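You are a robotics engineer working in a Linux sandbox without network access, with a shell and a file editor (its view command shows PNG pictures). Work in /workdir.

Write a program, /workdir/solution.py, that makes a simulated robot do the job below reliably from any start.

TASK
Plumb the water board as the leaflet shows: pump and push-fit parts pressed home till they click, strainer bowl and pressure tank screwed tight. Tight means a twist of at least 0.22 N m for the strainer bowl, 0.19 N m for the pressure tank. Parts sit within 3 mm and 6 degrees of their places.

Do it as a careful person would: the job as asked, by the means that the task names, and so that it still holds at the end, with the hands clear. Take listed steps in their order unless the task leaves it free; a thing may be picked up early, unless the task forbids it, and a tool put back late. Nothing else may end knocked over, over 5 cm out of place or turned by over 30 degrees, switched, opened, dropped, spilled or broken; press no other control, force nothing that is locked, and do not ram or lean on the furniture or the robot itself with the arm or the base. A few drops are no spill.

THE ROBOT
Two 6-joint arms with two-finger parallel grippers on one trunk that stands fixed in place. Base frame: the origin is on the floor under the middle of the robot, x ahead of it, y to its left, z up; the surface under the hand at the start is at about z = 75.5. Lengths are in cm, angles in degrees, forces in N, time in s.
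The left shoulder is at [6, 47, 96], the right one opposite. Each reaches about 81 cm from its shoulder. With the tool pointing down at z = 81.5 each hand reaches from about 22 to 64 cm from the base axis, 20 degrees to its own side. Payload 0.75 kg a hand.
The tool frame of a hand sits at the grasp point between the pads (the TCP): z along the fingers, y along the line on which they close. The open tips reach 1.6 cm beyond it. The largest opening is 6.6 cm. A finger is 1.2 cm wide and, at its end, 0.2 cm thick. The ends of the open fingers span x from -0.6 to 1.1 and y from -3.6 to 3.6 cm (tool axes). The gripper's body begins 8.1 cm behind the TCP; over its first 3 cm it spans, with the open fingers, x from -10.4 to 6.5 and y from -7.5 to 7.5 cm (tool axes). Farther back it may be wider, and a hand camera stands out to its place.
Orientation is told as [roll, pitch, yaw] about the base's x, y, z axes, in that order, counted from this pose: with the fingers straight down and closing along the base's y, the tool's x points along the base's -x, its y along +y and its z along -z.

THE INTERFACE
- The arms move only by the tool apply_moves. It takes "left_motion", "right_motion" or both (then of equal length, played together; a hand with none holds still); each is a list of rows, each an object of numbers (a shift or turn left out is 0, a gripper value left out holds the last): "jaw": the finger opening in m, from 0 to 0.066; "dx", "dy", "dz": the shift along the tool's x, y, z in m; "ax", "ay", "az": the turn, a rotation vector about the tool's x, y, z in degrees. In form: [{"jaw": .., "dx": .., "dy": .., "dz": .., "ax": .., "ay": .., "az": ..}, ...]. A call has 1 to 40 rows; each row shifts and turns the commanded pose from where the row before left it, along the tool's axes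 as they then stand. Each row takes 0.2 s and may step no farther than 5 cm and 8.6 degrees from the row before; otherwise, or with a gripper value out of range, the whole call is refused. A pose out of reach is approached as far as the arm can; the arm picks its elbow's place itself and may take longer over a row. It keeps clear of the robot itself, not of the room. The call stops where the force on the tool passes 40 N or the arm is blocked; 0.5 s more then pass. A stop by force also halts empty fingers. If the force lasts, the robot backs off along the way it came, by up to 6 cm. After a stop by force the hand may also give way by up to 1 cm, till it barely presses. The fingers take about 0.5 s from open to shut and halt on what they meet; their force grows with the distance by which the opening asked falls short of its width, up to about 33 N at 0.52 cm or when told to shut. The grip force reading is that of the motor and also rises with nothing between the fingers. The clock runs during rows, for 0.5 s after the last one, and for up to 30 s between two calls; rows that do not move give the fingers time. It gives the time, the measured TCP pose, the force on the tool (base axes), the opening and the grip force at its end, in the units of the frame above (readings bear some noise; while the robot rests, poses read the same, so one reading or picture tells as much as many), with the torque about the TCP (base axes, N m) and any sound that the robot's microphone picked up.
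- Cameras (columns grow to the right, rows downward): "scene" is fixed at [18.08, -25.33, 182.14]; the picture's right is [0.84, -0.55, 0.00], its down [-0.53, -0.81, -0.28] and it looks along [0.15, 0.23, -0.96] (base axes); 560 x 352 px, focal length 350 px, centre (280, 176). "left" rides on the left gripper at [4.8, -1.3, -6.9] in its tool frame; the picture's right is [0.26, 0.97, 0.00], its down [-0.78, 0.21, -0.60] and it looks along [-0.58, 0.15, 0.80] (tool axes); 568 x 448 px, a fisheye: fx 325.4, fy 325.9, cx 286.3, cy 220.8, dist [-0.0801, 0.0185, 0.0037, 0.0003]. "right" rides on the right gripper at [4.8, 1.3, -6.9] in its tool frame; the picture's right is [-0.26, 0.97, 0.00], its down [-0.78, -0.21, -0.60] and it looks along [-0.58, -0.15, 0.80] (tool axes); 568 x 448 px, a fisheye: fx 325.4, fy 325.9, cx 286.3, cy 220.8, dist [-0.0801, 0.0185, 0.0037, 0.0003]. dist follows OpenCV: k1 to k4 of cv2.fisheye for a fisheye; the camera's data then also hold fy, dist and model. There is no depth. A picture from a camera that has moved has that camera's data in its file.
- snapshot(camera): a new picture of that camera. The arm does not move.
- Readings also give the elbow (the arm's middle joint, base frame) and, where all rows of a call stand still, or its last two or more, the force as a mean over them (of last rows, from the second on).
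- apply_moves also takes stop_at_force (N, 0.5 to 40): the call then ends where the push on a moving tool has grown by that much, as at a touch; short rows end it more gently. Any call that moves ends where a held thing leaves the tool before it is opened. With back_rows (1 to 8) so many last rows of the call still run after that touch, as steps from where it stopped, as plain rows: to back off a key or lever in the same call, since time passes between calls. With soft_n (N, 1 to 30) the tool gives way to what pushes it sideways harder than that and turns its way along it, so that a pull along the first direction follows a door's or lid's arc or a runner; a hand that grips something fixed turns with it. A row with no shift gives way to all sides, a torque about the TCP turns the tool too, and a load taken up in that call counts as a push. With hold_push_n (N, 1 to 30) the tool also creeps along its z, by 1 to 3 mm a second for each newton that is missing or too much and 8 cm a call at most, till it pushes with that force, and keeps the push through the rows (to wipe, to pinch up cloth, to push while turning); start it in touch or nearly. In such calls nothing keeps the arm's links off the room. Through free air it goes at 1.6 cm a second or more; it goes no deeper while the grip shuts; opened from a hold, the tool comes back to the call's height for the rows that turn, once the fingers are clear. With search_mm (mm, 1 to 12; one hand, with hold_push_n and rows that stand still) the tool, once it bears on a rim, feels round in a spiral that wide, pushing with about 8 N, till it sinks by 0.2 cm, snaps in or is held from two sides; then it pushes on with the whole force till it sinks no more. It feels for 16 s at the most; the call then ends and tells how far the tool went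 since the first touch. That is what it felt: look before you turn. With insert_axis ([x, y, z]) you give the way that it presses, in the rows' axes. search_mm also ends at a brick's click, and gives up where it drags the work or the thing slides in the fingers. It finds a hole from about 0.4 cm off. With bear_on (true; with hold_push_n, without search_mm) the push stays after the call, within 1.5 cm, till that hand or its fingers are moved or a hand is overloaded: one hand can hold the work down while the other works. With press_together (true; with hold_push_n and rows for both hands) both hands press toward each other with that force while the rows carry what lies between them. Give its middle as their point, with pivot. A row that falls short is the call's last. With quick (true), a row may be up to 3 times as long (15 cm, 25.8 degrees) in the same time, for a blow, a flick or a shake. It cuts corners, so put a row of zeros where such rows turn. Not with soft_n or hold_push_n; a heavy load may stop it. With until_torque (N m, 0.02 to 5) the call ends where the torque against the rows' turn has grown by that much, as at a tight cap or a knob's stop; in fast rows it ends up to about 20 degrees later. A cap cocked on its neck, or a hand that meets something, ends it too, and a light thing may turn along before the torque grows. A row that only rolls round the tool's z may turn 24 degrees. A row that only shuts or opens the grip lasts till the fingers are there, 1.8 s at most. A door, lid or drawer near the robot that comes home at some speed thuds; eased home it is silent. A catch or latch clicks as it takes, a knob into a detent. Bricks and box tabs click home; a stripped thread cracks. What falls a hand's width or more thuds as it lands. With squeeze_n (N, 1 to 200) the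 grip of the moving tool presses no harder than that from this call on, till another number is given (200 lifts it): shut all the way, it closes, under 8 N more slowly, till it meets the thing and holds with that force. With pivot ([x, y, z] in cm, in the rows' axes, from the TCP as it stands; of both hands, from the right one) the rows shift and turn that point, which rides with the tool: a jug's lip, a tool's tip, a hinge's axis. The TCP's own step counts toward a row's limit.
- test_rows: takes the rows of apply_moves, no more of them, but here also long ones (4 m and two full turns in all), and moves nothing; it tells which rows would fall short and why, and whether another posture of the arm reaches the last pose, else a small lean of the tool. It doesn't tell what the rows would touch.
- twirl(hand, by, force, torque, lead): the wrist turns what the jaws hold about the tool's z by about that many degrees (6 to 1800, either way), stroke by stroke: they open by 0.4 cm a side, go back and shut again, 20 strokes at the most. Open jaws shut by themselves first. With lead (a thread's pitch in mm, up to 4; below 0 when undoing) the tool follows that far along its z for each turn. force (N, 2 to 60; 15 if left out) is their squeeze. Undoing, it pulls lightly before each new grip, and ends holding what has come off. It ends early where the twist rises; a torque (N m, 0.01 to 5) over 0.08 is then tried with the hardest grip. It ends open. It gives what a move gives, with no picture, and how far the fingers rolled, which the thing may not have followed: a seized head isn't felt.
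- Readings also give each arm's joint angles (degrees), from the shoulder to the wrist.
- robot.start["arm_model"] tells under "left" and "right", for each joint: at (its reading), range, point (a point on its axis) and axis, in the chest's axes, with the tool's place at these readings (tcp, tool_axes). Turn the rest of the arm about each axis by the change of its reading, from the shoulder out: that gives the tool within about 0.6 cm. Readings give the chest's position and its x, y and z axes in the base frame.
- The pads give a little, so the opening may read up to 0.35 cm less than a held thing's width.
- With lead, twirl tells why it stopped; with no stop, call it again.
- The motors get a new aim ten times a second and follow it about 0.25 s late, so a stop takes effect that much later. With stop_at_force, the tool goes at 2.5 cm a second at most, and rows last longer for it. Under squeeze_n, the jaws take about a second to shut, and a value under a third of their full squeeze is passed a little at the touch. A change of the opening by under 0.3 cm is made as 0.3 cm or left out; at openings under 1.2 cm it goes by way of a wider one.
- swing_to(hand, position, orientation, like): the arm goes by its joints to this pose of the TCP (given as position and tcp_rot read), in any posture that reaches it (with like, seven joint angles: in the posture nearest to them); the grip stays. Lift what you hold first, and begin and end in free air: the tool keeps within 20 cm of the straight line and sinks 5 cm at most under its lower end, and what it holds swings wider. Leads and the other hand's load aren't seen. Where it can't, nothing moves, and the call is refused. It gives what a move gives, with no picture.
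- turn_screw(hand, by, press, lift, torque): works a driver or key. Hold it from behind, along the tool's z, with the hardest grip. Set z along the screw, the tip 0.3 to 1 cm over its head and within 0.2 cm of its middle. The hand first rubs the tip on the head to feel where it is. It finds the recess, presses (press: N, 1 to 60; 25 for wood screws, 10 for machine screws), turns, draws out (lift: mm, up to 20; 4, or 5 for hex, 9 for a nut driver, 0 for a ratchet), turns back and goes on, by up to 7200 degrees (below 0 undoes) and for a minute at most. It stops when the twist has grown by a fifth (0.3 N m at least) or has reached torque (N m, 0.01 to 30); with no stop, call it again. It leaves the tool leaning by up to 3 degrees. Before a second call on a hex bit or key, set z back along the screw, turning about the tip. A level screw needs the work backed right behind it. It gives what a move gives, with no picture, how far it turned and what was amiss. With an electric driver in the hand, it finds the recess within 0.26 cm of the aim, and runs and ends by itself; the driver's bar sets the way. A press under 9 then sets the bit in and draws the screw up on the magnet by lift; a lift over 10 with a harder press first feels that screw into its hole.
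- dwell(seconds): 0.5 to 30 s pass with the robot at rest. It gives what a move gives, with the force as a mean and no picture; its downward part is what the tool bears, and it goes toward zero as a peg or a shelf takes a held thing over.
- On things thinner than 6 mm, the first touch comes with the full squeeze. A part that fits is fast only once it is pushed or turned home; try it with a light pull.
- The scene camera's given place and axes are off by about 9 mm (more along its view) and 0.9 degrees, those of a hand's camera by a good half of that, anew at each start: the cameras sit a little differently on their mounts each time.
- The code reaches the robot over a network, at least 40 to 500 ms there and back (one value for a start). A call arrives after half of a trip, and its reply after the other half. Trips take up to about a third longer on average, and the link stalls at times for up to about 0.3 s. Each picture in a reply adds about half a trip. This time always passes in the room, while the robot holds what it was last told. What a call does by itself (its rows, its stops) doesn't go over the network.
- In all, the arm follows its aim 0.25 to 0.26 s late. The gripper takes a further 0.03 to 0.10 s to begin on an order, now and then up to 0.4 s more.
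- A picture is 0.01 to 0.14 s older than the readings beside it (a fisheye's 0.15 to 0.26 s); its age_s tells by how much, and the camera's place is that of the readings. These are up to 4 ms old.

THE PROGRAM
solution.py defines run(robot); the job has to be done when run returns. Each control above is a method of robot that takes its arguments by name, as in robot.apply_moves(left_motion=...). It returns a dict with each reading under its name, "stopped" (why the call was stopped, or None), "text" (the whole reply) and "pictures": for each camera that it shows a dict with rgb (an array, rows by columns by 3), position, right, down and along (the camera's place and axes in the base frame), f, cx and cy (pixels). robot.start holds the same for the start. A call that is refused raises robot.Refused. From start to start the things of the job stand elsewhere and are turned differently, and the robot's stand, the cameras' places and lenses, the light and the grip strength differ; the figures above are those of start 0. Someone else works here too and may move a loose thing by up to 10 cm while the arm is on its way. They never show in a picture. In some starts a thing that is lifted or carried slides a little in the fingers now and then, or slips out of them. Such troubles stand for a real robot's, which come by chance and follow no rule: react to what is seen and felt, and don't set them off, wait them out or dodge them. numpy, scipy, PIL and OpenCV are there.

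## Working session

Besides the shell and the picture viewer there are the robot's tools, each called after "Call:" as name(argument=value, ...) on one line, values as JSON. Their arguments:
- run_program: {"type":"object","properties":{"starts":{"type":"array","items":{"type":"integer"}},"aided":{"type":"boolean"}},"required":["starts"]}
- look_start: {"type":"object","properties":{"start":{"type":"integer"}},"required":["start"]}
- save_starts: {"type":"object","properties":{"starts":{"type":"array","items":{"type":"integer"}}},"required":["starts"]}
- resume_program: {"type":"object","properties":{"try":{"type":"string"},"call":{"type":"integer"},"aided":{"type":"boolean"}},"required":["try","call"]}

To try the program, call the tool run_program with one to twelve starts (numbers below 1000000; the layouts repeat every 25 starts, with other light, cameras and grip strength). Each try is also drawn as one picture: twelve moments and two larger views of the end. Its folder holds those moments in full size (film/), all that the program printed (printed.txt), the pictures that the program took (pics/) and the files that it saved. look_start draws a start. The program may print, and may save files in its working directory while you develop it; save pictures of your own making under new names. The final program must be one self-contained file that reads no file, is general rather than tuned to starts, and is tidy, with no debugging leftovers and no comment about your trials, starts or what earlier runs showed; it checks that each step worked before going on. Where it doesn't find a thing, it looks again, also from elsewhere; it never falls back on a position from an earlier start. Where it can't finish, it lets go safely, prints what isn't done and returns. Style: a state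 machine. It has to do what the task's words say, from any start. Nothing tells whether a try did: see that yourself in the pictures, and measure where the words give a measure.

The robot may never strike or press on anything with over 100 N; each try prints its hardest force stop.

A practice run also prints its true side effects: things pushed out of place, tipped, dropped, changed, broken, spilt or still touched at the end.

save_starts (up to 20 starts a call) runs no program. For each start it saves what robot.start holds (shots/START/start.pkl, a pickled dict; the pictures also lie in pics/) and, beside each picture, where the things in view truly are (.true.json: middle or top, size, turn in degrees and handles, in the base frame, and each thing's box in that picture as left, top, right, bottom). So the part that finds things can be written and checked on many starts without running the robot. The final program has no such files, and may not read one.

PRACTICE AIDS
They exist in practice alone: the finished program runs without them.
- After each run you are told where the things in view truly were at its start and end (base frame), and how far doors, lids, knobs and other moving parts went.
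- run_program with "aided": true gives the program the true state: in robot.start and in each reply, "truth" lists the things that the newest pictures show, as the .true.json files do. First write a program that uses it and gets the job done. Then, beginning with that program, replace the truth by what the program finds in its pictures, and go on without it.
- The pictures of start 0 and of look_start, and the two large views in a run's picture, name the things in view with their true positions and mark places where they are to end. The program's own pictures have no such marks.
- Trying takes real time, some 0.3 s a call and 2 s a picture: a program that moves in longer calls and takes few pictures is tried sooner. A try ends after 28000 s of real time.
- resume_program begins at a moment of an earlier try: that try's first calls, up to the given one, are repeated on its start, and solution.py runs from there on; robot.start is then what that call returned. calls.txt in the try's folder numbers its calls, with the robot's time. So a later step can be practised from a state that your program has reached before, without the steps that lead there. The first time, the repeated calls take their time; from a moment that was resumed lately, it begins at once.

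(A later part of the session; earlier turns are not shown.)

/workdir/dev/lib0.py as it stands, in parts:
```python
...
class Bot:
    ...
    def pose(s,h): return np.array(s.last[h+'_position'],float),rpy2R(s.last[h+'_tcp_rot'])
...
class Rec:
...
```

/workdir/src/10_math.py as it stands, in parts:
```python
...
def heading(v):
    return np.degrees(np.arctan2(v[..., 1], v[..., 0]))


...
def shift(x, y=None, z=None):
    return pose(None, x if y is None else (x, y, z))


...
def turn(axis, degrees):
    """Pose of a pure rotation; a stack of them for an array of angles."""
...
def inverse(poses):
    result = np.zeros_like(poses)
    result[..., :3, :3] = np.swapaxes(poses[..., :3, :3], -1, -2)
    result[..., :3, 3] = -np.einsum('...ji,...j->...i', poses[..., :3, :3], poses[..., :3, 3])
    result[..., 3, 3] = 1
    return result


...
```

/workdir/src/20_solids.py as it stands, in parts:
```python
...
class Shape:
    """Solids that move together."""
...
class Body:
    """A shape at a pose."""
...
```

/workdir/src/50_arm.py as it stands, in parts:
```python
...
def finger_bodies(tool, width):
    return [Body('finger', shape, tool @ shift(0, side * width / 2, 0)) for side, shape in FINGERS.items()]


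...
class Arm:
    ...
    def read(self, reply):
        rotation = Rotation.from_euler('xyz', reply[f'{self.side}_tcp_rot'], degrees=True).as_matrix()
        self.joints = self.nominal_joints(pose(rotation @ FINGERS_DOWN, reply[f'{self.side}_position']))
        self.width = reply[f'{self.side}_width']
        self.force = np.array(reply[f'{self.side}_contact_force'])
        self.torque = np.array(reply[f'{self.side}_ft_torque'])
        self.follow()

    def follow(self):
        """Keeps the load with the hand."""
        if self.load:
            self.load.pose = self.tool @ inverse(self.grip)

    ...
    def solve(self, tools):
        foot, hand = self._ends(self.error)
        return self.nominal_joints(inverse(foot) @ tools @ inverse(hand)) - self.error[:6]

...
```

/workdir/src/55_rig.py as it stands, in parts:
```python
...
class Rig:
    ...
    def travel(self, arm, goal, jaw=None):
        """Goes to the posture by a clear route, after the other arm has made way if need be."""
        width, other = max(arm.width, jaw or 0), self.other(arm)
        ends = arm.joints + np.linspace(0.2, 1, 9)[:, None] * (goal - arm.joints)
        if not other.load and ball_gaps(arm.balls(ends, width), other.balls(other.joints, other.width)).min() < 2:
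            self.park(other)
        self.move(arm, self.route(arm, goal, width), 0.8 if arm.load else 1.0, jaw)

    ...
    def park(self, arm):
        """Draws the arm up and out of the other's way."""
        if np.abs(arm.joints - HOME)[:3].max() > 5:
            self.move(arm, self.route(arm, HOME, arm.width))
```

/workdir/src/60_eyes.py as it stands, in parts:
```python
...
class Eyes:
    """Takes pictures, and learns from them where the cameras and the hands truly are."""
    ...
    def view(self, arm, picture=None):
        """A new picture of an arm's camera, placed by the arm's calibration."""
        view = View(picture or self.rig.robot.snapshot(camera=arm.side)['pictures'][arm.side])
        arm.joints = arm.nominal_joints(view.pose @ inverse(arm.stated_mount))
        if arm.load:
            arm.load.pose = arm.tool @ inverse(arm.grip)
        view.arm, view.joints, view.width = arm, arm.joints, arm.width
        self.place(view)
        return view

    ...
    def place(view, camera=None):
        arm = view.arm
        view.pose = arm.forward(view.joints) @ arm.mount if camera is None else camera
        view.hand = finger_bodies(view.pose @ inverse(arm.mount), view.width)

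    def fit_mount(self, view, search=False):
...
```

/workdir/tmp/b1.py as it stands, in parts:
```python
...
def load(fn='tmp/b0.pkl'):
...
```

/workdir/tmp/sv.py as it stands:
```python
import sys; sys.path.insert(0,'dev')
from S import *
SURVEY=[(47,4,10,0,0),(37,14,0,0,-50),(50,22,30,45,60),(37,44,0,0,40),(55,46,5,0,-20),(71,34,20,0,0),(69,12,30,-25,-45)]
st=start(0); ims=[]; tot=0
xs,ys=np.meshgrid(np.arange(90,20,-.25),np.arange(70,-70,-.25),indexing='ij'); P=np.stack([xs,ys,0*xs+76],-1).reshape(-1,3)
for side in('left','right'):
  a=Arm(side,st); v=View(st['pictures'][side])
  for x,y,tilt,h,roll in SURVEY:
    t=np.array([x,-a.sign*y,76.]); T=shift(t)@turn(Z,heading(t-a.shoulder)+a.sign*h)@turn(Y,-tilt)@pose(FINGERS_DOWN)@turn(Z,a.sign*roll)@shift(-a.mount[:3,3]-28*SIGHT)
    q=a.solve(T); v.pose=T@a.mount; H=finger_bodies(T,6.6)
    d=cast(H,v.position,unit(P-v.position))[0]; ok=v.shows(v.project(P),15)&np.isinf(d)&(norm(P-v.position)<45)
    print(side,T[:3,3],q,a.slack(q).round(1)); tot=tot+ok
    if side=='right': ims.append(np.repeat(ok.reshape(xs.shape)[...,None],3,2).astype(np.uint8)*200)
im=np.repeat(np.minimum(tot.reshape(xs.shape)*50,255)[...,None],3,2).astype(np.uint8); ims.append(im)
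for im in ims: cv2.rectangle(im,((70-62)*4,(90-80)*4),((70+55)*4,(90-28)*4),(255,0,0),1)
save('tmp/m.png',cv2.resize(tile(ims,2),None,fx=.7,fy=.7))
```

View /workdir/tmp/m.png

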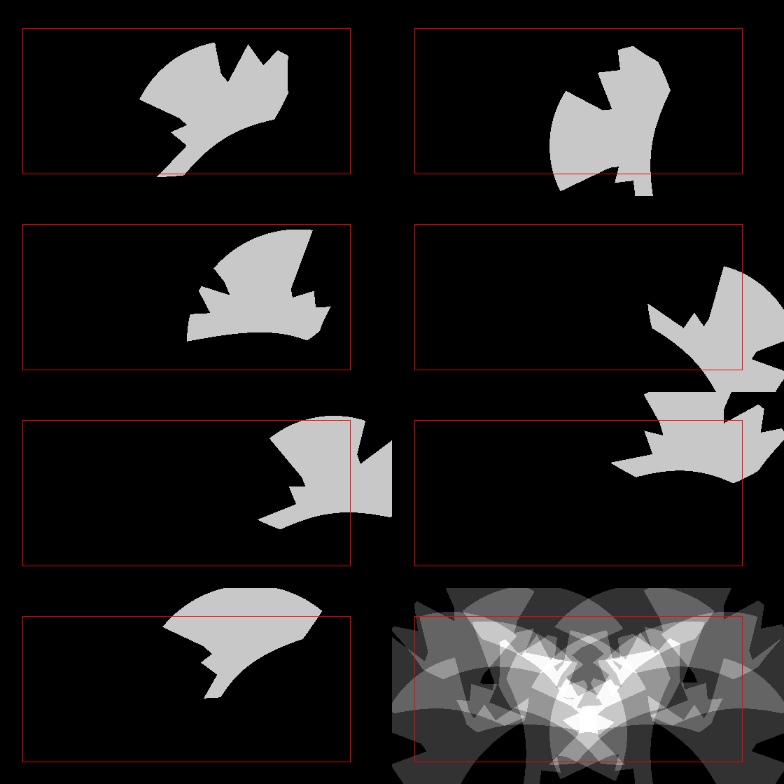

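```bash
cd /workdir; sed -i 's/^SURVEY=.*/SURVEY=[(44,2,10,0,0),(31,14,0,0,-30),(44,22,30,45,70),(29,33,0,0,0),(29,52,0,0,30),(49,42,0,0,0),(66,33,15,0,0),(64,12,30,-25,-45),(52,0,42,10,0)]/' tmp/sv.py; python3 tmp/sv.py | head -9
python3 - <<'EOF'
p='/workdir/src/60_eyes.py'; s=open(p).read()
s=s.replace('''        if arm.load:
            arm.load.pose = arm.tool @ inverse(arm.grip)
        view.arm, view.joints, view.width = arm, arm.joints, arm.width
''','''        arm.follow()
        other = self.rig.other(arm)
        view.arm, view.joints, view.width = arm, arm.joints, arm.width
        view.beside = finger_bodies(other.tool, other.width) + [Body('palm', PALM, other.tool)]
''')
s=s.replace("view.hand = finger_bodies(view.pose @ inverse(arm.mount), view.width)\n","view.hand = finger_bodies(view.pose @ inverse(arm.mount), view.width) + view.beside\n")
open(p,'w').write(s)
EOF
cat > solution.py <<'EOF'
import sys; sys.path.insert(0,'/workdir/dev')
from S import *
from lib0 import Rec
SURVEY=[(44,2,10,0,0),(31,14,0,0,-30),(44,22,30,45,70),(29,33,0,0,0),(29,52,0,0,30),(49,42,0,0,0),(66,33,15,0,0),(64,12,30,-25,-45),(52,0,42,10,0)]
def run(robot):
    robot=Rec(robot); rig=Rig(robot); e=Eyes(rig)
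    rig.bodies=[Body('unseen',Shape([box((22,95),(-75,75),(TABLE,88.5),WOOD)]),np.eye(4))]
    for a in (rig.right,rig.left):
        for x,y,tilt,h,roll in SURVEY:
            t=np.array([x,-a.sign*y,76.]); T=shift(t)@turn(Z,heading(t-a.shoulder)+a.sign*h)@turn(Y,-tilt)@pose(FINGERS_DOWN)@turn(Z,a.sign*roll)@shift(-a.mount[:3,3]-30*SIGHT)
            rig.travel(a,a.solve(T)); e.view(a)
        rig.park(a)
    robot.snapshot(camera='scene')
EOF
```

```text
left [40.43  8.2  94.84] [48.32 26.87 73.75  0.28 69.38 -1.59] 40.1
left [31.81 17.79 95.78] [ 48.54   8.49  99.03   0.    72.49 -34.32] 39.5
left [38.63 33.16 91.9 ] [  7.56   0.02 124.01  37.04  51.61 -23.19] 37.6
left [26.53 36.   95.78] [ 28.2  -20.4  130.78   0.    69.61  -3.14] 41.2
left [25.43 50.48 95.78] [-10.16 -27.83 136.44  -0.    71.39  32.11] 35.6
left [45.51 43.69 95.78] [ 4.79  9.68 97.39  0.   72.93 -1.84] 39.1
left [57.86 36.21 94.16] [11.61 26.1  77.1   0.45 61.81 -1.69] 40.9
left [53.09 16.68 92.28] [ 38.22  27.34  82.75 -21.7   45.96  -1.02] 32.0
left [44.04 13.89 88.25] [ 35.91  17.91 112.89  56.22  15.75 -70.11] 1.8
```

View /workdir/tmp/m.png

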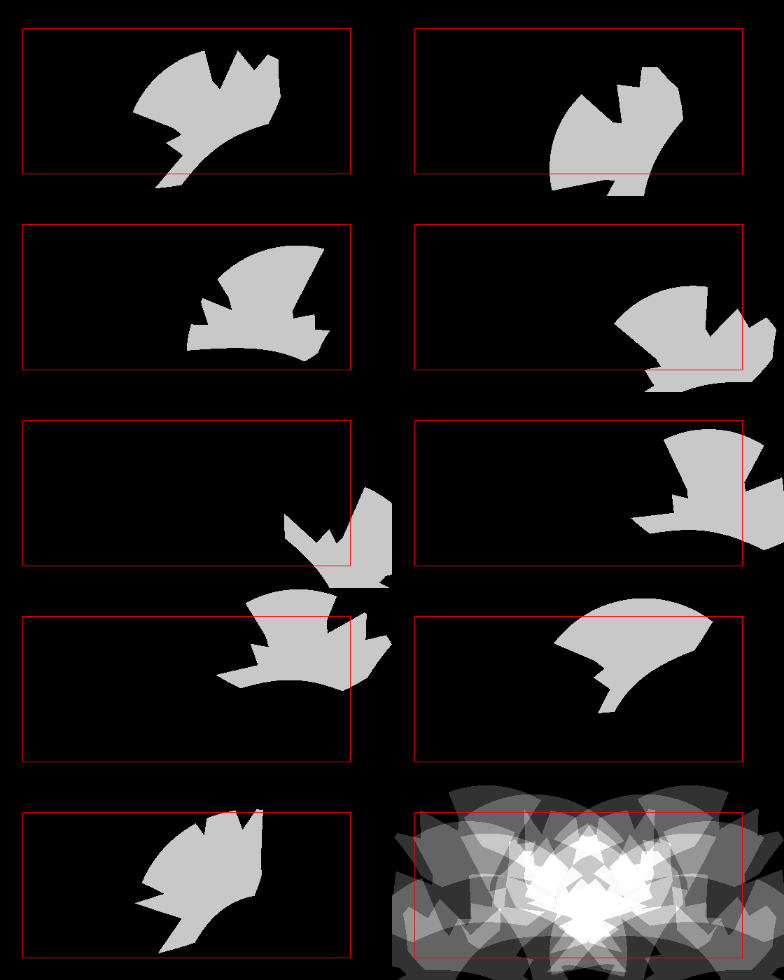

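```bash
cd /workdir; sed -i 's/(52,0,42,10,0)/(57,-2,32,5,10)/' solution.py
```

```text
(no output)
```

Call:
run_program(starts=[0,1,2,3,4,5,6,7,8,9,10,11], aided=true)

```text
start 0: the program ran to its end; ended at 45 s after 39 calls; force stops 0; side effects: none; picture: runs/011_start0/film.png
truly, at the start (base frame, cm): sealing ring middle [38.0, 33.0, 77.2], turned -90.0 degrees; strainer screen middle [46.2, 22.2, 76.0], turned -139.0 degrees; water pump middle [32.1, -33.2, 77.2], turned -70.0 degrees; strainer bowl middle [31.0, 36.5, 78.6], turned -90.0 degrees; long link pipe middle [49.1, -37.1, 77.0], turned -83.0 degrees; short link pipe middle [57.7, -31.5, 77.0], turned -83.0 degrees; pressure tank middle [64.8, -24.3, 76.8], turned -35.0 degrees; pressure gauge middle [39.3, 47.3, 76.4], turned -74.0 degrees; blanking stop middle [53.1, 48.1, 74.9], turned 56.0 degrees; riser pipe middle [46.0, 27.3, 77.5], turned -90.0 degrees; riser pipe middle [46.0, 37.7, 77.5], turned -90.0 degrees; riser pipe middle [46.0, 32.5, 77.5], turned -90.0 degrees; blue-handled stop valve middle [53.3, 32.5, 79.0], turned -90.0 degrees; red-handled stop valve middle [53.3, 27.3, 79.0], turned -90.0 degrees; green-handled stop valve middle [53.3, 37.7, 79.0], turned -90.0 degrees; parts board middle [42.5, 32.5, 75.9], turned -90.0 degrees
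truly, at the end (base frame, cm): sealing ring middle [38.0, 33.0, 77.2], turned -90.0 degrees; strainer screen middle [46.2, 22.2, 76.0], turned -139.0 degrees; water pump middle [32.1, -33.2, 77.2], turned -70.0 degrees; strainer bowl middle [31.0, 36.5, 78.6], turned -90.0 degrees; long link pipe middle [49.1, -37.1, 77.0], turned -83.0 degrees; short link pipe middle [57.7, -31.5, 77.0], turned -83.0 degrees; pressure tank middle [64.8, -24.3, 76.8], turned -35.0 degrees; pressure gauge middle [39.3, 47.3, 76.4], turned -74.0 degrees; blanking stop middle [53.1, 48.1, 74.9], turned 56.0 degrees; riser pipe middle [46.0, 27.3, 77.5], turned -90.0 degrees; riser pipe middle [46.0, 37.7, 77.5], turned -90.0 degrees; riser pipe middle [46.0, 32.5, 77.5], turned -90.0 degrees; blue-handled stop valve middle [53.3, 32.5, 79.0], turned -90.0 degrees; red-handled stop valve middle [53.3, 27.3, 79.0], turned -90.0 degrees; green-handled stop valve middle [53.3, 37.7, 79.0], turned -90.0 degrees; parts board middle [42.5, 32.5, 75.9], turned -90.0 degrees

start 1: the program ran to its end; ended at 50 s after 39 calls; force stops 0; side effects: none; picture: runs/011_start1/film.png
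truly, at the start (base frame, cm): sealing ring middle [45.2, 32.1, 77.2], turned -92.0 degrees; strainer screen middle [61.6, 47.6, 76.0], turned -117.0 degrees; water pump middle [40.6, -39.6, 77.2], turned -79.0 degrees; strainer bowl middle [38.3, 35.8, 78.6], turned -92.0 degrees; long link pipe middle [59.6, -35.8, 77.0], turned -78.0 degrees; short link pipe middle [60.8, -22.6, 76.6], turned 81.0 degrees; pressure tank middle [36.9, -25.3, 76.8], turned 93.0 degrees; pressure gauge middle [76.3, 28.2, 76.4], turned -20.0 degrees; blanking stop middle [71.5, 40.7, 74.9], turned 19.0 degrees; riser pipe middle [53.4, 36.6, 77.5], turned -92.0 degrees; riser pipe middle [53.2, 31.4, 77.5], turned -92.0 degrees; blue-handled stop valve middle [60.5, 31.2, 79.0], turned -92.0 degrees; red-handled stop valve middle [60.4, 26.0, 79.0], turned -92.0 degrees; green-handled stop valve middle [60.7, 36.4, 79.0], turned -92.0 degrees; parts board middle [49.7, 31.5, 75.9], turned -92.0 degrees
truly, at the end (base frame, cm): sealing ring middle [45.2, 32.1, 77.2], turned -92.0 degrees; strainer screen middle [61.6, 47.6, 76.0], turned -117.0 degrees; water pump middle [40.6, -39.6, 77.2], turned -79.0 degrees; strainer bowl middle [38.3, 35.8, 78.6], turned -92.0 degrees; long link pipe middle [59.6, -35.8, 77.0], turned -78.0 degrees; short link pipe middle [60.8, -22.6, 76.6], turned 81.0 degrees; pressure tank middle [36.9, -25.3, 76.8], turned 93.0 degrees; pressure gauge middle [76.3, 28.2, 76.4], turned -20.0 degrees; blanking stop middle [71.5, 40.7, 74.9], turned 19.0 degrees; riser pipe middle [53.0, 26.2, 77.5], turned -92.0 degrees; riser pipe middle [53.4, 36.6, 77.5], turned -92.0 degrees; riser pipe middle [53.2, 31.4, 77.5], turned -92.0 degrees; blue-handled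 stop valve middle [60.5, 31.2, 79.0], turned -92.0 degrees; red-handled stop valve middle [60.4, 26.0, 79.0], turned -92.0 degrees; green-handled stop valve middle [60.7, 36.4, 79.0], turned -92.0 degrees; parts board middle [49.7, 31.5, 75.9], turned -92.0 degrees

start 2: the program ran to its end; ended at 47 s after 39 calls; force stops 0; side effects: none; picture: runs/011_start2/film.png
truly, at the start (base frame, cm): sealing ring middle [49.8, 26.8, 77.2], turned -88.0 degrees; strainer screen middle [35.5, 21.0, 76.0], turned -95.0 degrees; water pump middle [40.6, -38.9, 77.2], turned 177.0 degrees; strainer bowl middle [42.7, 30.1, 78.6], turned -88.0 degrees; long link pipe middle [56.9, -35.2, 77.0], turned -88.0 degrees; short link pipe middle [70.7, -12.4, 75.0], turned 162.0 degrees; pressure tank middle [67.0, -38.9, 81.9], turned -88.0 degrees; pressure gauge middle [51.1, 40.4, 76.4], turned -55.0 degrees; blanking stop middle [35.8, 7.3, 74.9], turned -165.0 degrees; riser pipe middle [58.0, 21.4, 77.5], turned -88.0 degrees; riser pipe middle [57.6, 31.8, 77.5], turned -88.0 degrees; riser pipe middle [57.8, 26.6, 77.5], turned -88.0 degrees; blue-handled stop valve middle [65.1, 26.8, 79.0], turned -88.0 degrees; red-handled stop valve middle [65.3, 21.6, 79.0], turned -88.0 degrees; green-handled stop valve middle [65.0, 32.0, 79.0], turned -88.0 degrees; parts board middle [54.3, 26.5, 75.9], turned -88.0 degrees
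truly, at the end (base frame, cm): sealing ring middle [49.8, 26.8, 77.2], turned -88.0 degrees; strainer screen middle [35.5, 21.0, 76.0], turned -95.0 degrees; water pump middle [40.6, -38.9, 77.2], turned 177.0 degrees; strainer bowl middle [42.7, 30.1, 78.6], turned -88.0 degrees; long link pipe middle [56.9, -35.2, 77.0], turned -88.0 degrees; short link pipe middle [70.7, -12.4, 75.0], turned 162.0 degrees; pressure tank middle [67.0, -38.9, 81.9], turned -88.0 degrees; pressure gauge middle [51.1, 40.4, 76.4], turned -55.0 degrees; blanking stop middle [35.8, 7.3, 74.9], turned -165.0 degrees; riser pipe middle [58.0, 21.4, 77.5], turned -88.0 degrees; riser pipe middle [57.6, 31.8, 77.5], turned -88.0 degrees; riser pipe middle [57.8, 26.6, 77.5], turned -88.0 degrees; blue-handled stop valve middle [65.1, 26.8, 79.0], turned -88.0 degrees; red-handled stop valve middle [65.3, 21.6, 79.0], turned -88.0 degrees; green-handled stop valve middle [65.0, 32.0, 79.0], turned -88.0 degrees; parts board middle [54.3, 26.5, 75.9], turned -88.0 degrees

start 3: the program ran to its end; ended at 46 s after 39 calls; force stops 0; side effects: none; picture: runs/011_start3/film.png
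truly, at the start (base frame, cm): sealing ring middle [43.0, 18.0, 77.2], turned -90.0 degrees; strainer screen middle [66.3, 6.9, 76.0], turned 105.0 degrees; water pump middle [35.4, -49.7, 77.2], turned -98.0 degrees; strainer bowl middle [36.0, 21.5, 78.6], turned -90.0 degrees; long link pipe middle [32.2, -33.4, 75.0], turned -97.0 degrees; short link pipe middle [57.7, -43.0, 77.0], turned -90.0 degrees; pressure tank middle [62.5, -36.8, 77.3], turned -49.0 degrees; pressure gauge middle [31.1, -4.1, 76.4], turned -75.0 degrees; blanking stop middle [50.0, 28.6, 74.9], turned 7.0 degrees; riser pipe middle [51.0, 12.3, 77.5], turned -90.0 degrees; riser pipe middle [51.0, 22.7, 77.5], turned -90.0 degrees; riser pipe middle [51.0, 17.5, 77.5], turned -90.0 degrees; blue-handled stop valve middle [58.3, 17.5, 79.0], turned -90.0 degrees; red-handled stop valve middle [58.3, 12.3, 79.0], turned -90.0 degrees; green-handled stop valve middle [58.3, 22.7, 79.0], turned -90.0 degrees; parts board middle [47.5, 17.5, 75.9], turned -90.0 degrees
truly, at the end (base frame, cm): sealing ring middle [43.0, 18.0, 77.2], turned -90.0 degrees; strainer screen middle [66.3, 6.9, 76.0], turned 105.0 degrees; water pump middle [35.4, -49.7, 77.2], turned -98.0 degrees; strainer bowl middle [36.0, 21.5, 78.6], turned -90.0 degrees; long link pipe middle [32.2, -33.4, 75.0], turned -97.0 degrees; short link pipe middle [57.7, -43.0, 77.0], turned -90.0 degrees; pressure tank middle [62.5, -36.8, 77.3], turned -49.0 degrees; pressure gauge middle [31.1, -4.1, 76.4], turned -75.0 degrees; blanking stop middle [50.0, 28.6, 74.9], turned 7.0 degrees; riser pipe middle [51.0, 12.3, 77.5], turned -90.0 degrees; riser pipe middle [51.0, 22.7, 77.5], turned -90.0 degrees; riser pipe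 middle [51.0, 17.5, 77.5], turned -90.0 degrees; blue-handled stop valve middle [58.3, 17.5, 79.0], turned -90.0 degrees; red-handled stop valve middle [58.3, 12.3, 79.0], turned -90.0 degrees; green-handled stop valve middle [58.3, 22.7, 79.0], turned -90.0 degrees; parts board middle [54.5, -47.5, 75.1], turned -90.0 degrees

start 4: the program ran to its end; ended at 60 s after 39 calls; force stops 0; side effects: none; picture: runs/011_start4/film.png
truly, at the start (base frame, cm): sealing ring middle [42.4, 32.2, 77.2], turned -89.0 degrees; strainer screen middle [64.5, 4.2, 76.0], turned -15.0 degrees; water pump middle [37.1, -30.5, 77.2], turned -87.0 degrees; strainer bowl middle [35.3, 35.6, 78.6], turned -89.0 degrees; long link pipe middle [66.3, -15.8, 75.0], turned -113.0 degrees; short link pipe middle [70.7, -28.7, 75.0], turned 1.0 degrees; pressure tank middle [58.5, -36.5, 81.9], turned -90.0 degrees; pressure gauge middle [46.0, 46.4, 76.4], turned 160.0 degrees; blanking stop middle [64.0, 17.5, 74.9], turned 59.0 degrees; riser pipe middle [50.5, 26.7, 77.5], turned -89.0 degrees; riser pipe middle [50.3, 37.1, 77.5], turned -89.0 degrees; riser pipe middle [50.4, 31.9, 77.5], turned -89.0 degrees; blue-handled stop valve middle [57.7, 32.0, 79.0], turned -89.0 degrees; red-handled stop valve middle [57.8, 26.8, 79.0], turned -89.0 degrees; green-handled stop valve middle [57.7, 37.2, 79.0], turned -89.0 degrees; trim glue can middle [38.2, -92.0, 105.9], turned -79.0 degrees
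truly, at the end (base frame, cm): sealing ring middle [42.4, 32.2, 77.2], turned -89.0 degrees; strainer screen middle [64.5, 4.2, 76.0], turned -15.0 degrees; water pump middle [37.1, -30.5, 77.2], turned -87.0 degrees; strainer bowl middle [35.3, 35.6, 78.6], turned -89.0 degrees; long link pipe middle [66.3, -15.8, 75.0], turned -113.0 degrees; short link pipe middle [70.7, -28.7, 75.0], turned 1.0 degrees; pressure tank middle [58.5, -36.5, 81.9], turned -90.0 degrees; pressure gauge middle [46.0, 46.4, 76.4], turned 160.0 degrees; blanking stop middle [64.0, 17.5, 74.9], turned 59.0 degrees; riser pipe middle [50.5, 26.7, 77.5], turned -89.0 degrees; riser pipe middle [50.3, 37.1, 77.5], turned -89.0 degrees; riser pipe middle [50.4, 31.9, 77.5], turned -89.0 degrees; blue-handled stop valve middle [57.7, 32.0, 79.0], turned -89.0 degrees; red-handled stop valve middle [57.8, 26.8, 79.0], turned -89.0 degrees; green-handled stop valve middle [57.7, 37.2, 79.0], turned -89.0 degrees; parts board middle [46.9, 31.8, 75.9], turned -89.0 degrees

start 5: the program ran to its end; ended at 53 s after 39 calls; force stops 0; side effects: none; picture: runs/011_start5/film.png
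truly, at the start (base frame, cm): sealing ring middle [43.4, 18.9, 77.2], turned -93.0 degrees; strainer screen middle [64.5, 12.2, 76.0], turned -63.0 degrees; water pump middle [35.1, -50.3, 77.2], turned -85.0 degrees; strainer bowl middle [36.6, 22.8, 78.6], turned -93.0 degrees; long link pipe middle [32.1, -27.3, 75.0], turned 83.0 degrees; short link pipe middle [67.4, -47.5, 76.6], turned 174.0 degrees; pressure tank middle [70.2, -31.8, 76.8], turned -5.0 degrees; pressure gauge middle [67.8, 34.7, 76.4], turned -159.0 degrees; blanking stop middle [33.8, 4.2, 74.9], turned 124.0 degrees; riser pipe middle [51.1, 12.8, 77.5], turned -93.0 degrees; riser pipe middle [51.7, 23.2, 77.5], turned -93.0 degrees; riser pipe middle [51.4, 18.0, 77.5], turned -93.0 degrees; blue-handled stop valve middle [58.7, 17.6, 79.0], turned -93.0 degrees; red-handled stop valve middle [58.4, 12.4, 79.0], turned -93.0 degrees; green-handled stop valve middle [59.0, 22.8, 79.0], turned -93.0 degrees; parts board middle [47.9, 18.2, 75.9], turned -93.0 degrees
truly, at the end (base frame, cm): sealing ring middle [43.4, 18.9, 77.2], turned -93.0 degrees; strainer screen middle [64.5, 12.2, 76.0], turned -63.0 degrees; water pump middle [35.1, -50.3, 77.2], turned -85.0 degrees; strainer bowl middle [36.6, 22.8, 78.6], turned -93.0 degrees; long link pipe middle [32.1, -27.3, 75.0], turned 83.0 degrees; short link pipe middle [67.4, -47.5, 76.6], turned 174.0 degrees; pressure tank middle [70.2, -31.8, 76.8], turned -5.0 degrees; pressure gauge middle [67.8, 34.7, 76.4], turned -159.0 degrees; blanking stop middle [33.8, 4.2, 74.9], turned 124.0 degrees; riser pipe middle [51.1, 12.8, 77.5], turned -93.0 degrees; riser pipe middle [51.7, 23.2, 77.5], turned -93.0 degrees; riser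 pipe middle [51.4, 18.0, 77.5], turned -93.0 degrees; blue-handled stop valve middle [58.7, 17.6, 79.0], turned -93.0 degrees; red-handled stop valve middle [58.4, 12.4, 79.0], turned -93.0 degrees; green-handled stop valve middle [59.0, 22.8, 79.0], turned -93.0 degrees; parts board middle [54.1, -45.9, 75.1], turned -93.0 degrees

start 6: the program ran to its end; ended at 50 s after 39 calls; force stops 0; side effects: none; picture: runs/011_start6/film.png
truly, at the start (base frame, cm): sealing ring middle [43.5, 43.8, 77.2], turned -93.0 degrees; strainer screen middle [27.5, 59.1, 76.0], turned -27.0 degrees; water pump middle [33.4, -21.1, 77.2], turned 96.0 degrees; strainer bowl middle [36.7, 47.6, 78.6], turned -93.0 degrees; long link pipe middle [49.5, -23.7, 77.0], turned -99.0 degrees; short link pipe middle [57.3, -13.3, 76.6], turned -114.0 degrees; pressure tank middle [58.8, -29.3, 81.9], turned -99.0 degrees; pressure gauge middle [59.5, 25.1, 76.4], turned 101.0 degrees; blanking stop middle [28.9, 23.4, 74.9], turned -123.0 degrees; riser pipe middle [51.2, 37.7, 77.5], turned -93.0 degrees; riser pipe middle [51.7, 48.1, 77.5], turned -93.0 degrees; riser pipe middle [51.5, 42.9, 77.5], turned -93.0 degrees; blue-handled stop valve middle [58.8, 42.6, 79.0], turned -93.0 degrees; red-handled stop valve middle [58.6, 37.4, 79.0], turned -93.0 degrees; green-handled stop valve middle [59.1, 47.8, 79.0], turned -93.0 degrees; parts board middle [48.0, 43.1, 75.9], turned -93.0 degrees
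truly, at the end (base frame, cm): sealing ring middle [43.5, 43.8, 77.2], turned -93.0 degrees; strainer screen middle [27.5, 59.1, 76.0], turned -27.0 degrees; water pump middle [33.4, -21.1, 77.2], turned 96.0 degrees; strainer bowl middle [36.7, 47.6, 78.6], turned -93.0 degrees; long link pipe middle [49.5, -23.7, 77.0], turned -99.0 degrees; short link pipe middle [57.3, -13.3, 76.6], turned -114.0 degrees; pressure tank middle [58.8, -29.3, 81.9], turned -99.0 degrees; pressure gauge middle [59.5, 25.1, 76.4], turned 101.0 degrees; blanking stop middle [28.9, 23.4, 74.9], turned -123.0 degrees; riser pipe middle [51.2, 37.7, 77.5], turned -93.0 degrees; riser pipe middle [51.7, 48.1, 77.5], turned -93.0 degrees; riser pipe middle [51.5, 42.9, 77.5], turned -93.0 degrees; blue-handled stop valve middle [58.8, 42.6, 79.0], turned -93.0 degrees; red-handled stop valve middle [58.6, 37.4, 79.0], turned -93.0 degrees; green-handled stop valve middle [59.1, 47.8, 79.0], turned -93.0 degrees; parts board middle [48.0, 43.1, 75.9], turned -93.0 degrees

start 7: the program ran to its end; ended at 44 s after 39 calls; force stops 0; side effects: none; picture: runs/011_start7/film.png
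truly, at the start (base frame, cm): sealing ring middle [48.5, 46.2, 77.2], turned -93.0 degrees; strainer screen middle [56.4, 32.8, 76.0], turned 60.0 degrees; water pump middle [40.3, -27.4, 77.2], turned -88.0 degrees; strainer bowl middle [41.7, 50.0, 78.6], turned -93.0 degrees; long link pipe middle [55.3, -23.4, 77.0], turned -92.0 degrees; short link pipe middle [69.1, -13.0, 76.6], turned -100.0 degrees; pressure tank middle [74.9, -20.8, 76.8], turned 147.0 degrees; pressure gauge middle [76.1, 34.3, 76.4], turned -94.0 degrees; blanking stop middle [33.3, 46.3, 74.9], turned -67.0 degrees; riser pipe middle [56.2, 40.1, 77.5], turned -93.0 degrees; riser pipe middle [56.7, 50.5, 77.5], turned -93.0 degrees; riser pipe middle [56.5, 45.3, 77.5], turned -93.0 degrees; blue-handled stop valve middle [63.8, 44.9, 79.0], turned -93.0 degrees; red-handled stop valve middle [63.5, 39.7, 79.0], turned -93.0 degrees; green-handled stop valve middle [64.1, 50.1, 79.0], turned -93.0 degrees; parts board middle [53.0, 45.4, 75.9], turned -93.0 degrees
truly, at the end (base frame, cm): sealing ring middle [48.5, 46.2, 77.2], turned -93.0 degrees; strainer screen middle [56.4, 32.8, 76.0], turned 60.0 degrees; water pump middle [40.3, -27.4, 77.2], turned -88.0 degrees; strainer bowl middle [41.7, 50.0, 78.6], turned -93.0 degrees; long link pipe middle [55.3, -23.4, 77.0], turned -92.0 degrees; short link pipe middle [69.1, -13.0, 76.6], turned -100.0 degrees; pressure tank middle [74.9, -20.8, 76.8], turned 147.0 degrees; pressure gauge middle [76.1, 34.3, 76.4], turned -94.0 degrees; blanking stop middle [33.3, 46.3, 74.9], turned -67.0 degrees; riser pipe middle [56.2, 40.1, 77.5], turned -93.0 degrees; riser pipe middle [56.7, 50.5, 77.5], turned -93.0 degrees; riser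 pipe middle [56.5, 45.3, 77.5], turned -93.0 degrees; blue-handled stop valve middle [63.8, 44.9, 79.0], turned -93.0 degrees; red-handled stop valve middle [63.5, 39.7, 79.0], turned -93.0 degrees; green-handled stop valve middle [64.1, 50.1, 79.0], turned -93.0 degrees; parts board middle [53.0, 45.4, 75.9], turned -93.0 degrees

start 8: the program ran to its end; ended at 46 s after 39 calls; force stops 0; side effects: none; picture: runs/011_start8/film.png
truly, at the start (base frame, cm): sealing ring middle [39.6, 32.6, 77.2], turned -90.0 degrees; strainer screen middle [65.4, 12.4, 76.0], turned -143.0 degrees; water pump middle [35.0, -34.7, 77.2], turned 85.0 degrees; strainer bowl middle [32.6, 36.1, 78.6], turned -90.0 degrees; long link pipe middle [48.4, -31.6, 77.0], turned -84.0 degrees; short link pipe middle [57.1, -26.2, 77.0], turned -84.0 degrees; pressure tank middle [71.6, -28.8, 76.8], turned 38.0 degrees; pressure gauge middle [66.7, 25.7, 76.4], turned 122.0 degrees; blanking stop middle [50.9, 47.2, 74.9], turned 67.0 degrees; riser pipe middle [47.6, 26.9, 77.5], turned -90.0 degrees; riser pipe middle [47.6, 37.3, 77.5], turned -90.0 degrees; riser pipe middle [47.6, 32.1, 77.5], turned -90.0 degrees; blue-handled stop valve middle [54.9, 32.1, 79.0], turned -90.0 degrees; red-handled stop valve middle [54.9, 26.9, 79.0], turned -90.0 degrees; green-handled stop valve middle [54.9, 37.3, 79.0], turned -90.0 degrees; parts board middle [44.1, 32.1, 75.9], turned -90.0 degrees
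truly, at the end (base frame, cm): sealing ring middle [39.6, 32.6, 77.2], turned -90.0 degrees; strainer screen middle [65.4, 12.4, 76.0], turned -143.0 degrees; water pump middle [35.0, -34.7, 77.2], turned 85.0 degrees; strainer bowl middle [32.6, 36.1, 78.6], turned -90.0 degrees; long link pipe middle [48.4, -31.6, 77.0], turned -84.0 degrees; short link pipe middle [57.1, -26.2, 77.0], turned -84.0 degrees; pressure tank middle [71.6, -28.8, 76.8], turned 38.0 degrees; pressure gauge middle [66.7, 25.7, 76.4], turned 122.0 degrees; blanking stop middle [50.9, 47.2, 74.9], turned 67.0 degrees; riser pipe middle [47.6, 26.9, 77.5], turned -90.0 degrees; riser pipe middle [47.6, 37.3, 77.5], turned -90.0 degrees; riser pipe middle [47.6, 32.1, 77.5], turned -90.0 degrees; blue-handled stop valve middle [54.9, 32.1, 79.0], turned -90.0 degrees; red-handled stop valve middle [54.9, 26.9, 79.0], turned -90.0 degrees; green-handled stop valve middle [54.9, 37.3, 79.0], turned -90.0 degrees; parts board middle [44.1, 32.1, 75.9], turned -90.0 degrees

start 9: the program ran to its end; ended at 45 s after 39 calls; force stops 0; side effects: none; picture: runs/011_start9/film.png
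truly, at the start (base frame, cm): sealing ring middle [43.0, 33.0, 77.2], turned -90.0 degrees; strainer screen middle [30.8, 14.9, 76.0], turned 67.0 degrees; water pump middle [34.3, -36.2, 77.2], turned -79.0 degrees; strainer bowl middle [36.0, 36.5, 78.6], turned -90.0 degrees; long link pipe middle [65.8, -18.8, 75.0], turned -117.0 degrees; short link pipe middle [53.4, -22.3, 76.6], turned -103.0 degrees; pressure tank middle [74.7, -30.7, 76.8], turned -146.0 degrees; pressure gauge middle [44.7, 21.4, 76.4], turned -17.0 degrees; blanking stop middle [45.6, 44.4, 74.9], turned -124.0 degrees; riser pipe middle [51.0, 27.3, 77.5], turned -90.0 degrees; riser pipe middle [51.0, 37.7, 77.5], turned -90.0 degrees; riser pipe middle [51.0, 32.5, 77.5], turned -90.0 degrees; blue-handled stop valve middle [58.3, 32.5, 79.0], turned -90.0 degrees; red-handled stop valve middle [58.3, 27.3, 79.0], turned -90.0 degrees; green-handled stop valve middle [58.3, 37.7, 79.0], turned -90.0 degrees; parts board middle [47.5, 32.5, 75.9], turned -90.0 degrees
truly, at the end (base frame, cm): sealing ring middle [43.0, 33.0, 77.2], turned -90.0 degrees; strainer screen middle [30.8, 14.9, 76.0], turned 67.0 degrees; water pump middle [34.3, -36.2, 77.2], turned -79.0 degrees; strainer bowl middle [36.0, 36.5, 78.6], turned -90.0 degrees; long link pipe middle [65.8, -18.8, 75.0], turned -117.0 degrees; short link pipe middle [53.4, -22.3, 76.6], turned -103.0 degrees; pressure tank middle [74.7, -30.7, 76.8], turned -146.0 degrees; pressure gauge middle [44.7, 21.4, 76.4], turned -17.0 degrees; blanking stop middle [45.6, 44.4, 74.9], turned -124.0 degrees; riser pipe middle [51.0, 27.3, 77.5], turned -90.0 degrees; riser pipe middle [51.0, 37.7, 77.5], turned -90.0 degrees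; riser pipe middle [51.0, 32.5, 77.5], turned -90.0 degrees; blue-handled stop valve middle [58.3, 32.5, 79.0], turned -90.0 degrees; red-handled stop valve middle [58.3, 27.3, 79.0], turned -90.0 degrees; green-handled stop valve middle [58.3, 37.7, 79.0], turned -90.0 degrees; parts board middle [47.5, 32.5, 75.9], turned -90.0 degrees

start 10: the program ran to its end; ended at 64 s after 39 calls; force stops 0; side effects: none; picture: runs/011_start10/film.png
truly, at the start (base frame, cm): sealing ring middle [43.5, 41.2, 77.2], turned -92.0 degrees; strainer screen middle [76.9, 31.7, 76.0], turned 59.0 degrees; water pump middle [34.8, -31.5, 77.2], turned -77.0 degrees; strainer bowl middle [36.6, 44.9, 78.6], turned -92.0 degrees; long link pipe middle [37.7, -12.8, 76.6], turned 130.0 degrees; short link pipe middle [65.5, -32.2, 76.8], turned -38.0 degrees; pressure tank middle [64.0, -14.5, 77.2], turned -43.0 degrees; pressure gauge middle [65.8, 26.8, 76.4], turned -23.0 degrees; blanking stop middle [31.7, 27.8, 74.9], turned -18.0 degrees; riser pipe middle [51.3, 35.3, 77.5], turned -92.0 degrees; riser pipe middle [51.6, 45.7, 77.5], turned -92.0 degrees; riser pipe middle [51.5, 40.5, 77.5], turned -92.0 degrees; blue-handled stop valve middle [58.8, 40.3, 79.0], turned -92.0 degrees; red-handled stop valve middle [58.7, 35.1, 79.0], turned -92.0 degrees; green-handled stop valve middle [59.0, 45.5, 79.0], turned -92.0 degrees; parts board middle [48.0, 40.6, 75.9], turned -92.0 degrees
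truly, at the end (base frame, cm): sealing ring middle [43.5, 41.2, 77.2], turned -92.0 degrees; strainer screen middle [76.9, 31.7, 76.0], turned 59.0 degrees; water pump middle [34.8, -31.5, 77.2], turned -77.0 degrees; strainer bowl middle [36.6, 44.9, 78.6], turned -92.0 degrees; long link pipe middle [37.7, -12.8, 76.6], turned 130.0 degrees; short link pipe middle [65.5, -32.2, 76.8], turned -38.0 degrees; pressure tank middle [64.0, -14.5, 77.2], turned -43.0 degrees; pressure gauge middle [65.8, 26.8, 76.4], turned -23.0 degrees; blanking stop middle [31.7, 27.8, 74.9], turned -18.0 degrees; riser pipe middle [51.6, 45.7, 77.5], turned -92.0 degrees; riser pipe middle [51.5, 40.5, 77.5], turned -92.0 degrees; blue-handled stop valve middle [58.8, 40.3, 79.0], turned -92.0 degrees; red-handled stop valve middle [58.7, 35.1, 79.0], turned -92.0 degrees; green-handled stop valve middle [59.0, 45.5, 79.0], turned -92.0 degrees; parts board middle [48.0, 40.6, 75.9], turned -92.0 degrees; parts board middle [55.5, -27.1, 75.1], turned -85.0 degrees

start 11: the program ran to its end; ended at 57 s after 39 calls; force stops 0; side effects: none; picture: runs/011_start11/film.png
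truly, at the start (base frame, cm): sealing ring middle [48.0, 33.0, 77.2], turned -90.0 degrees; strainer screen middle [36.2, 21.0, 76.0], turned -144.0 degrees; water pump middle [40.4, -31.1, 77.2], turned 93.0 degrees; strainer bowl middle [41.0, 36.5, 78.6], turned -90.0 degrees; long link pipe middle [66.9, -17.1, 76.6], turned -115.0 degrees; short link pipe middle [72.8, -32.8, 75.0], turned -2.0 degrees; pressure tank middle [63.5, -36.5, 81.9], turned -90.0 degrees; pressure gauge middle [36.6, 13.5, 76.4], turned 156.0 degrees; blanking stop middle [70.6, 46.9, 74.9], turned 140.0 degrees; riser pipe middle [56.0, 27.3, 77.5], turned -90.0 degrees; riser pipe middle [56.0, 37.7, 77.5], turned -90.0 degrees; riser pipe middle [56.0, 32.5, 77.5], turned -90.0 degrees; blue-handled stop valve middle [63.3, 32.5, 79.0], turned -90.0 degrees; red-handled stop valve middle [63.3, 27.3, 79.0], turned -90.0 degrees; green-handled stop valve middle [63.3, 37.7, 79.0], turned -90.0 degrees; parts board middle [52.5, 32.5, 75.9], turned -90.0 degrees
truly, at the end (base frame, cm): sealing ring middle [48.0, 33.0, 77.2], turned -90.0 degrees; strainer screen middle [36.2, 21.0, 76.0], turned -144.0 degrees; water pump middle [40.4, -31.1, 77.2], turned 93.0 degrees; strainer bowl middle [41.0, 36.5, 78.6], turned -90.0 degrees; long link pipe middle [66.9, -17.1, 76.6], turned -115.0 degrees; short link pipe middle [72.8, -32.8, 75.0], turned -2.0 degrees; pressure tank middle [63.5, -36.5, 81.9], turned -90.0 degrees; pressure gauge middle [36.6, 13.5, 76.4], turned 156.0 degrees; blanking stop middle [70.6, 46.9, 74.9], turned 140.0 degrees; riser pipe middle [56.0, 27.3, 77.5], turned -90.0 degrees; riser pipe middle [56.0, 37.7, 77.5], turned -90.0 degrees; riser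 pipe middle [56.0, 32.5, 77.5], turned -90.0 degrees; blue-handled stop valve middle [63.3, 32.5, 79.0], turned -90.0 degrees; red-handled stop valve middle [63.3, 27.3, 79.0], turned -90.0 degrees; green-handled stop valve middle [63.3, 37.7, 79.0], turned -90.0 degrees; parts board middle [52.5, 32.5, 75.9], turned -90.0 degrees
```

```bash
cd /workdir; ls runs; du -sh runs; df -h /workdir | tail -1
```

```text
002_start1
004_start0
005_start0
006_start0
006_start11
006_start24
006_start4
007_start0
007_start9
008_start0
009_start0
010_start0
011_start0
011_start1
011_start10
011_start11
011_start2
011_start3
011_start4
011_start5
011_start6
011_start7
011_start8
011_start9
609M	runs
/dev/vda        252G  2.2G   79G   3% /
```

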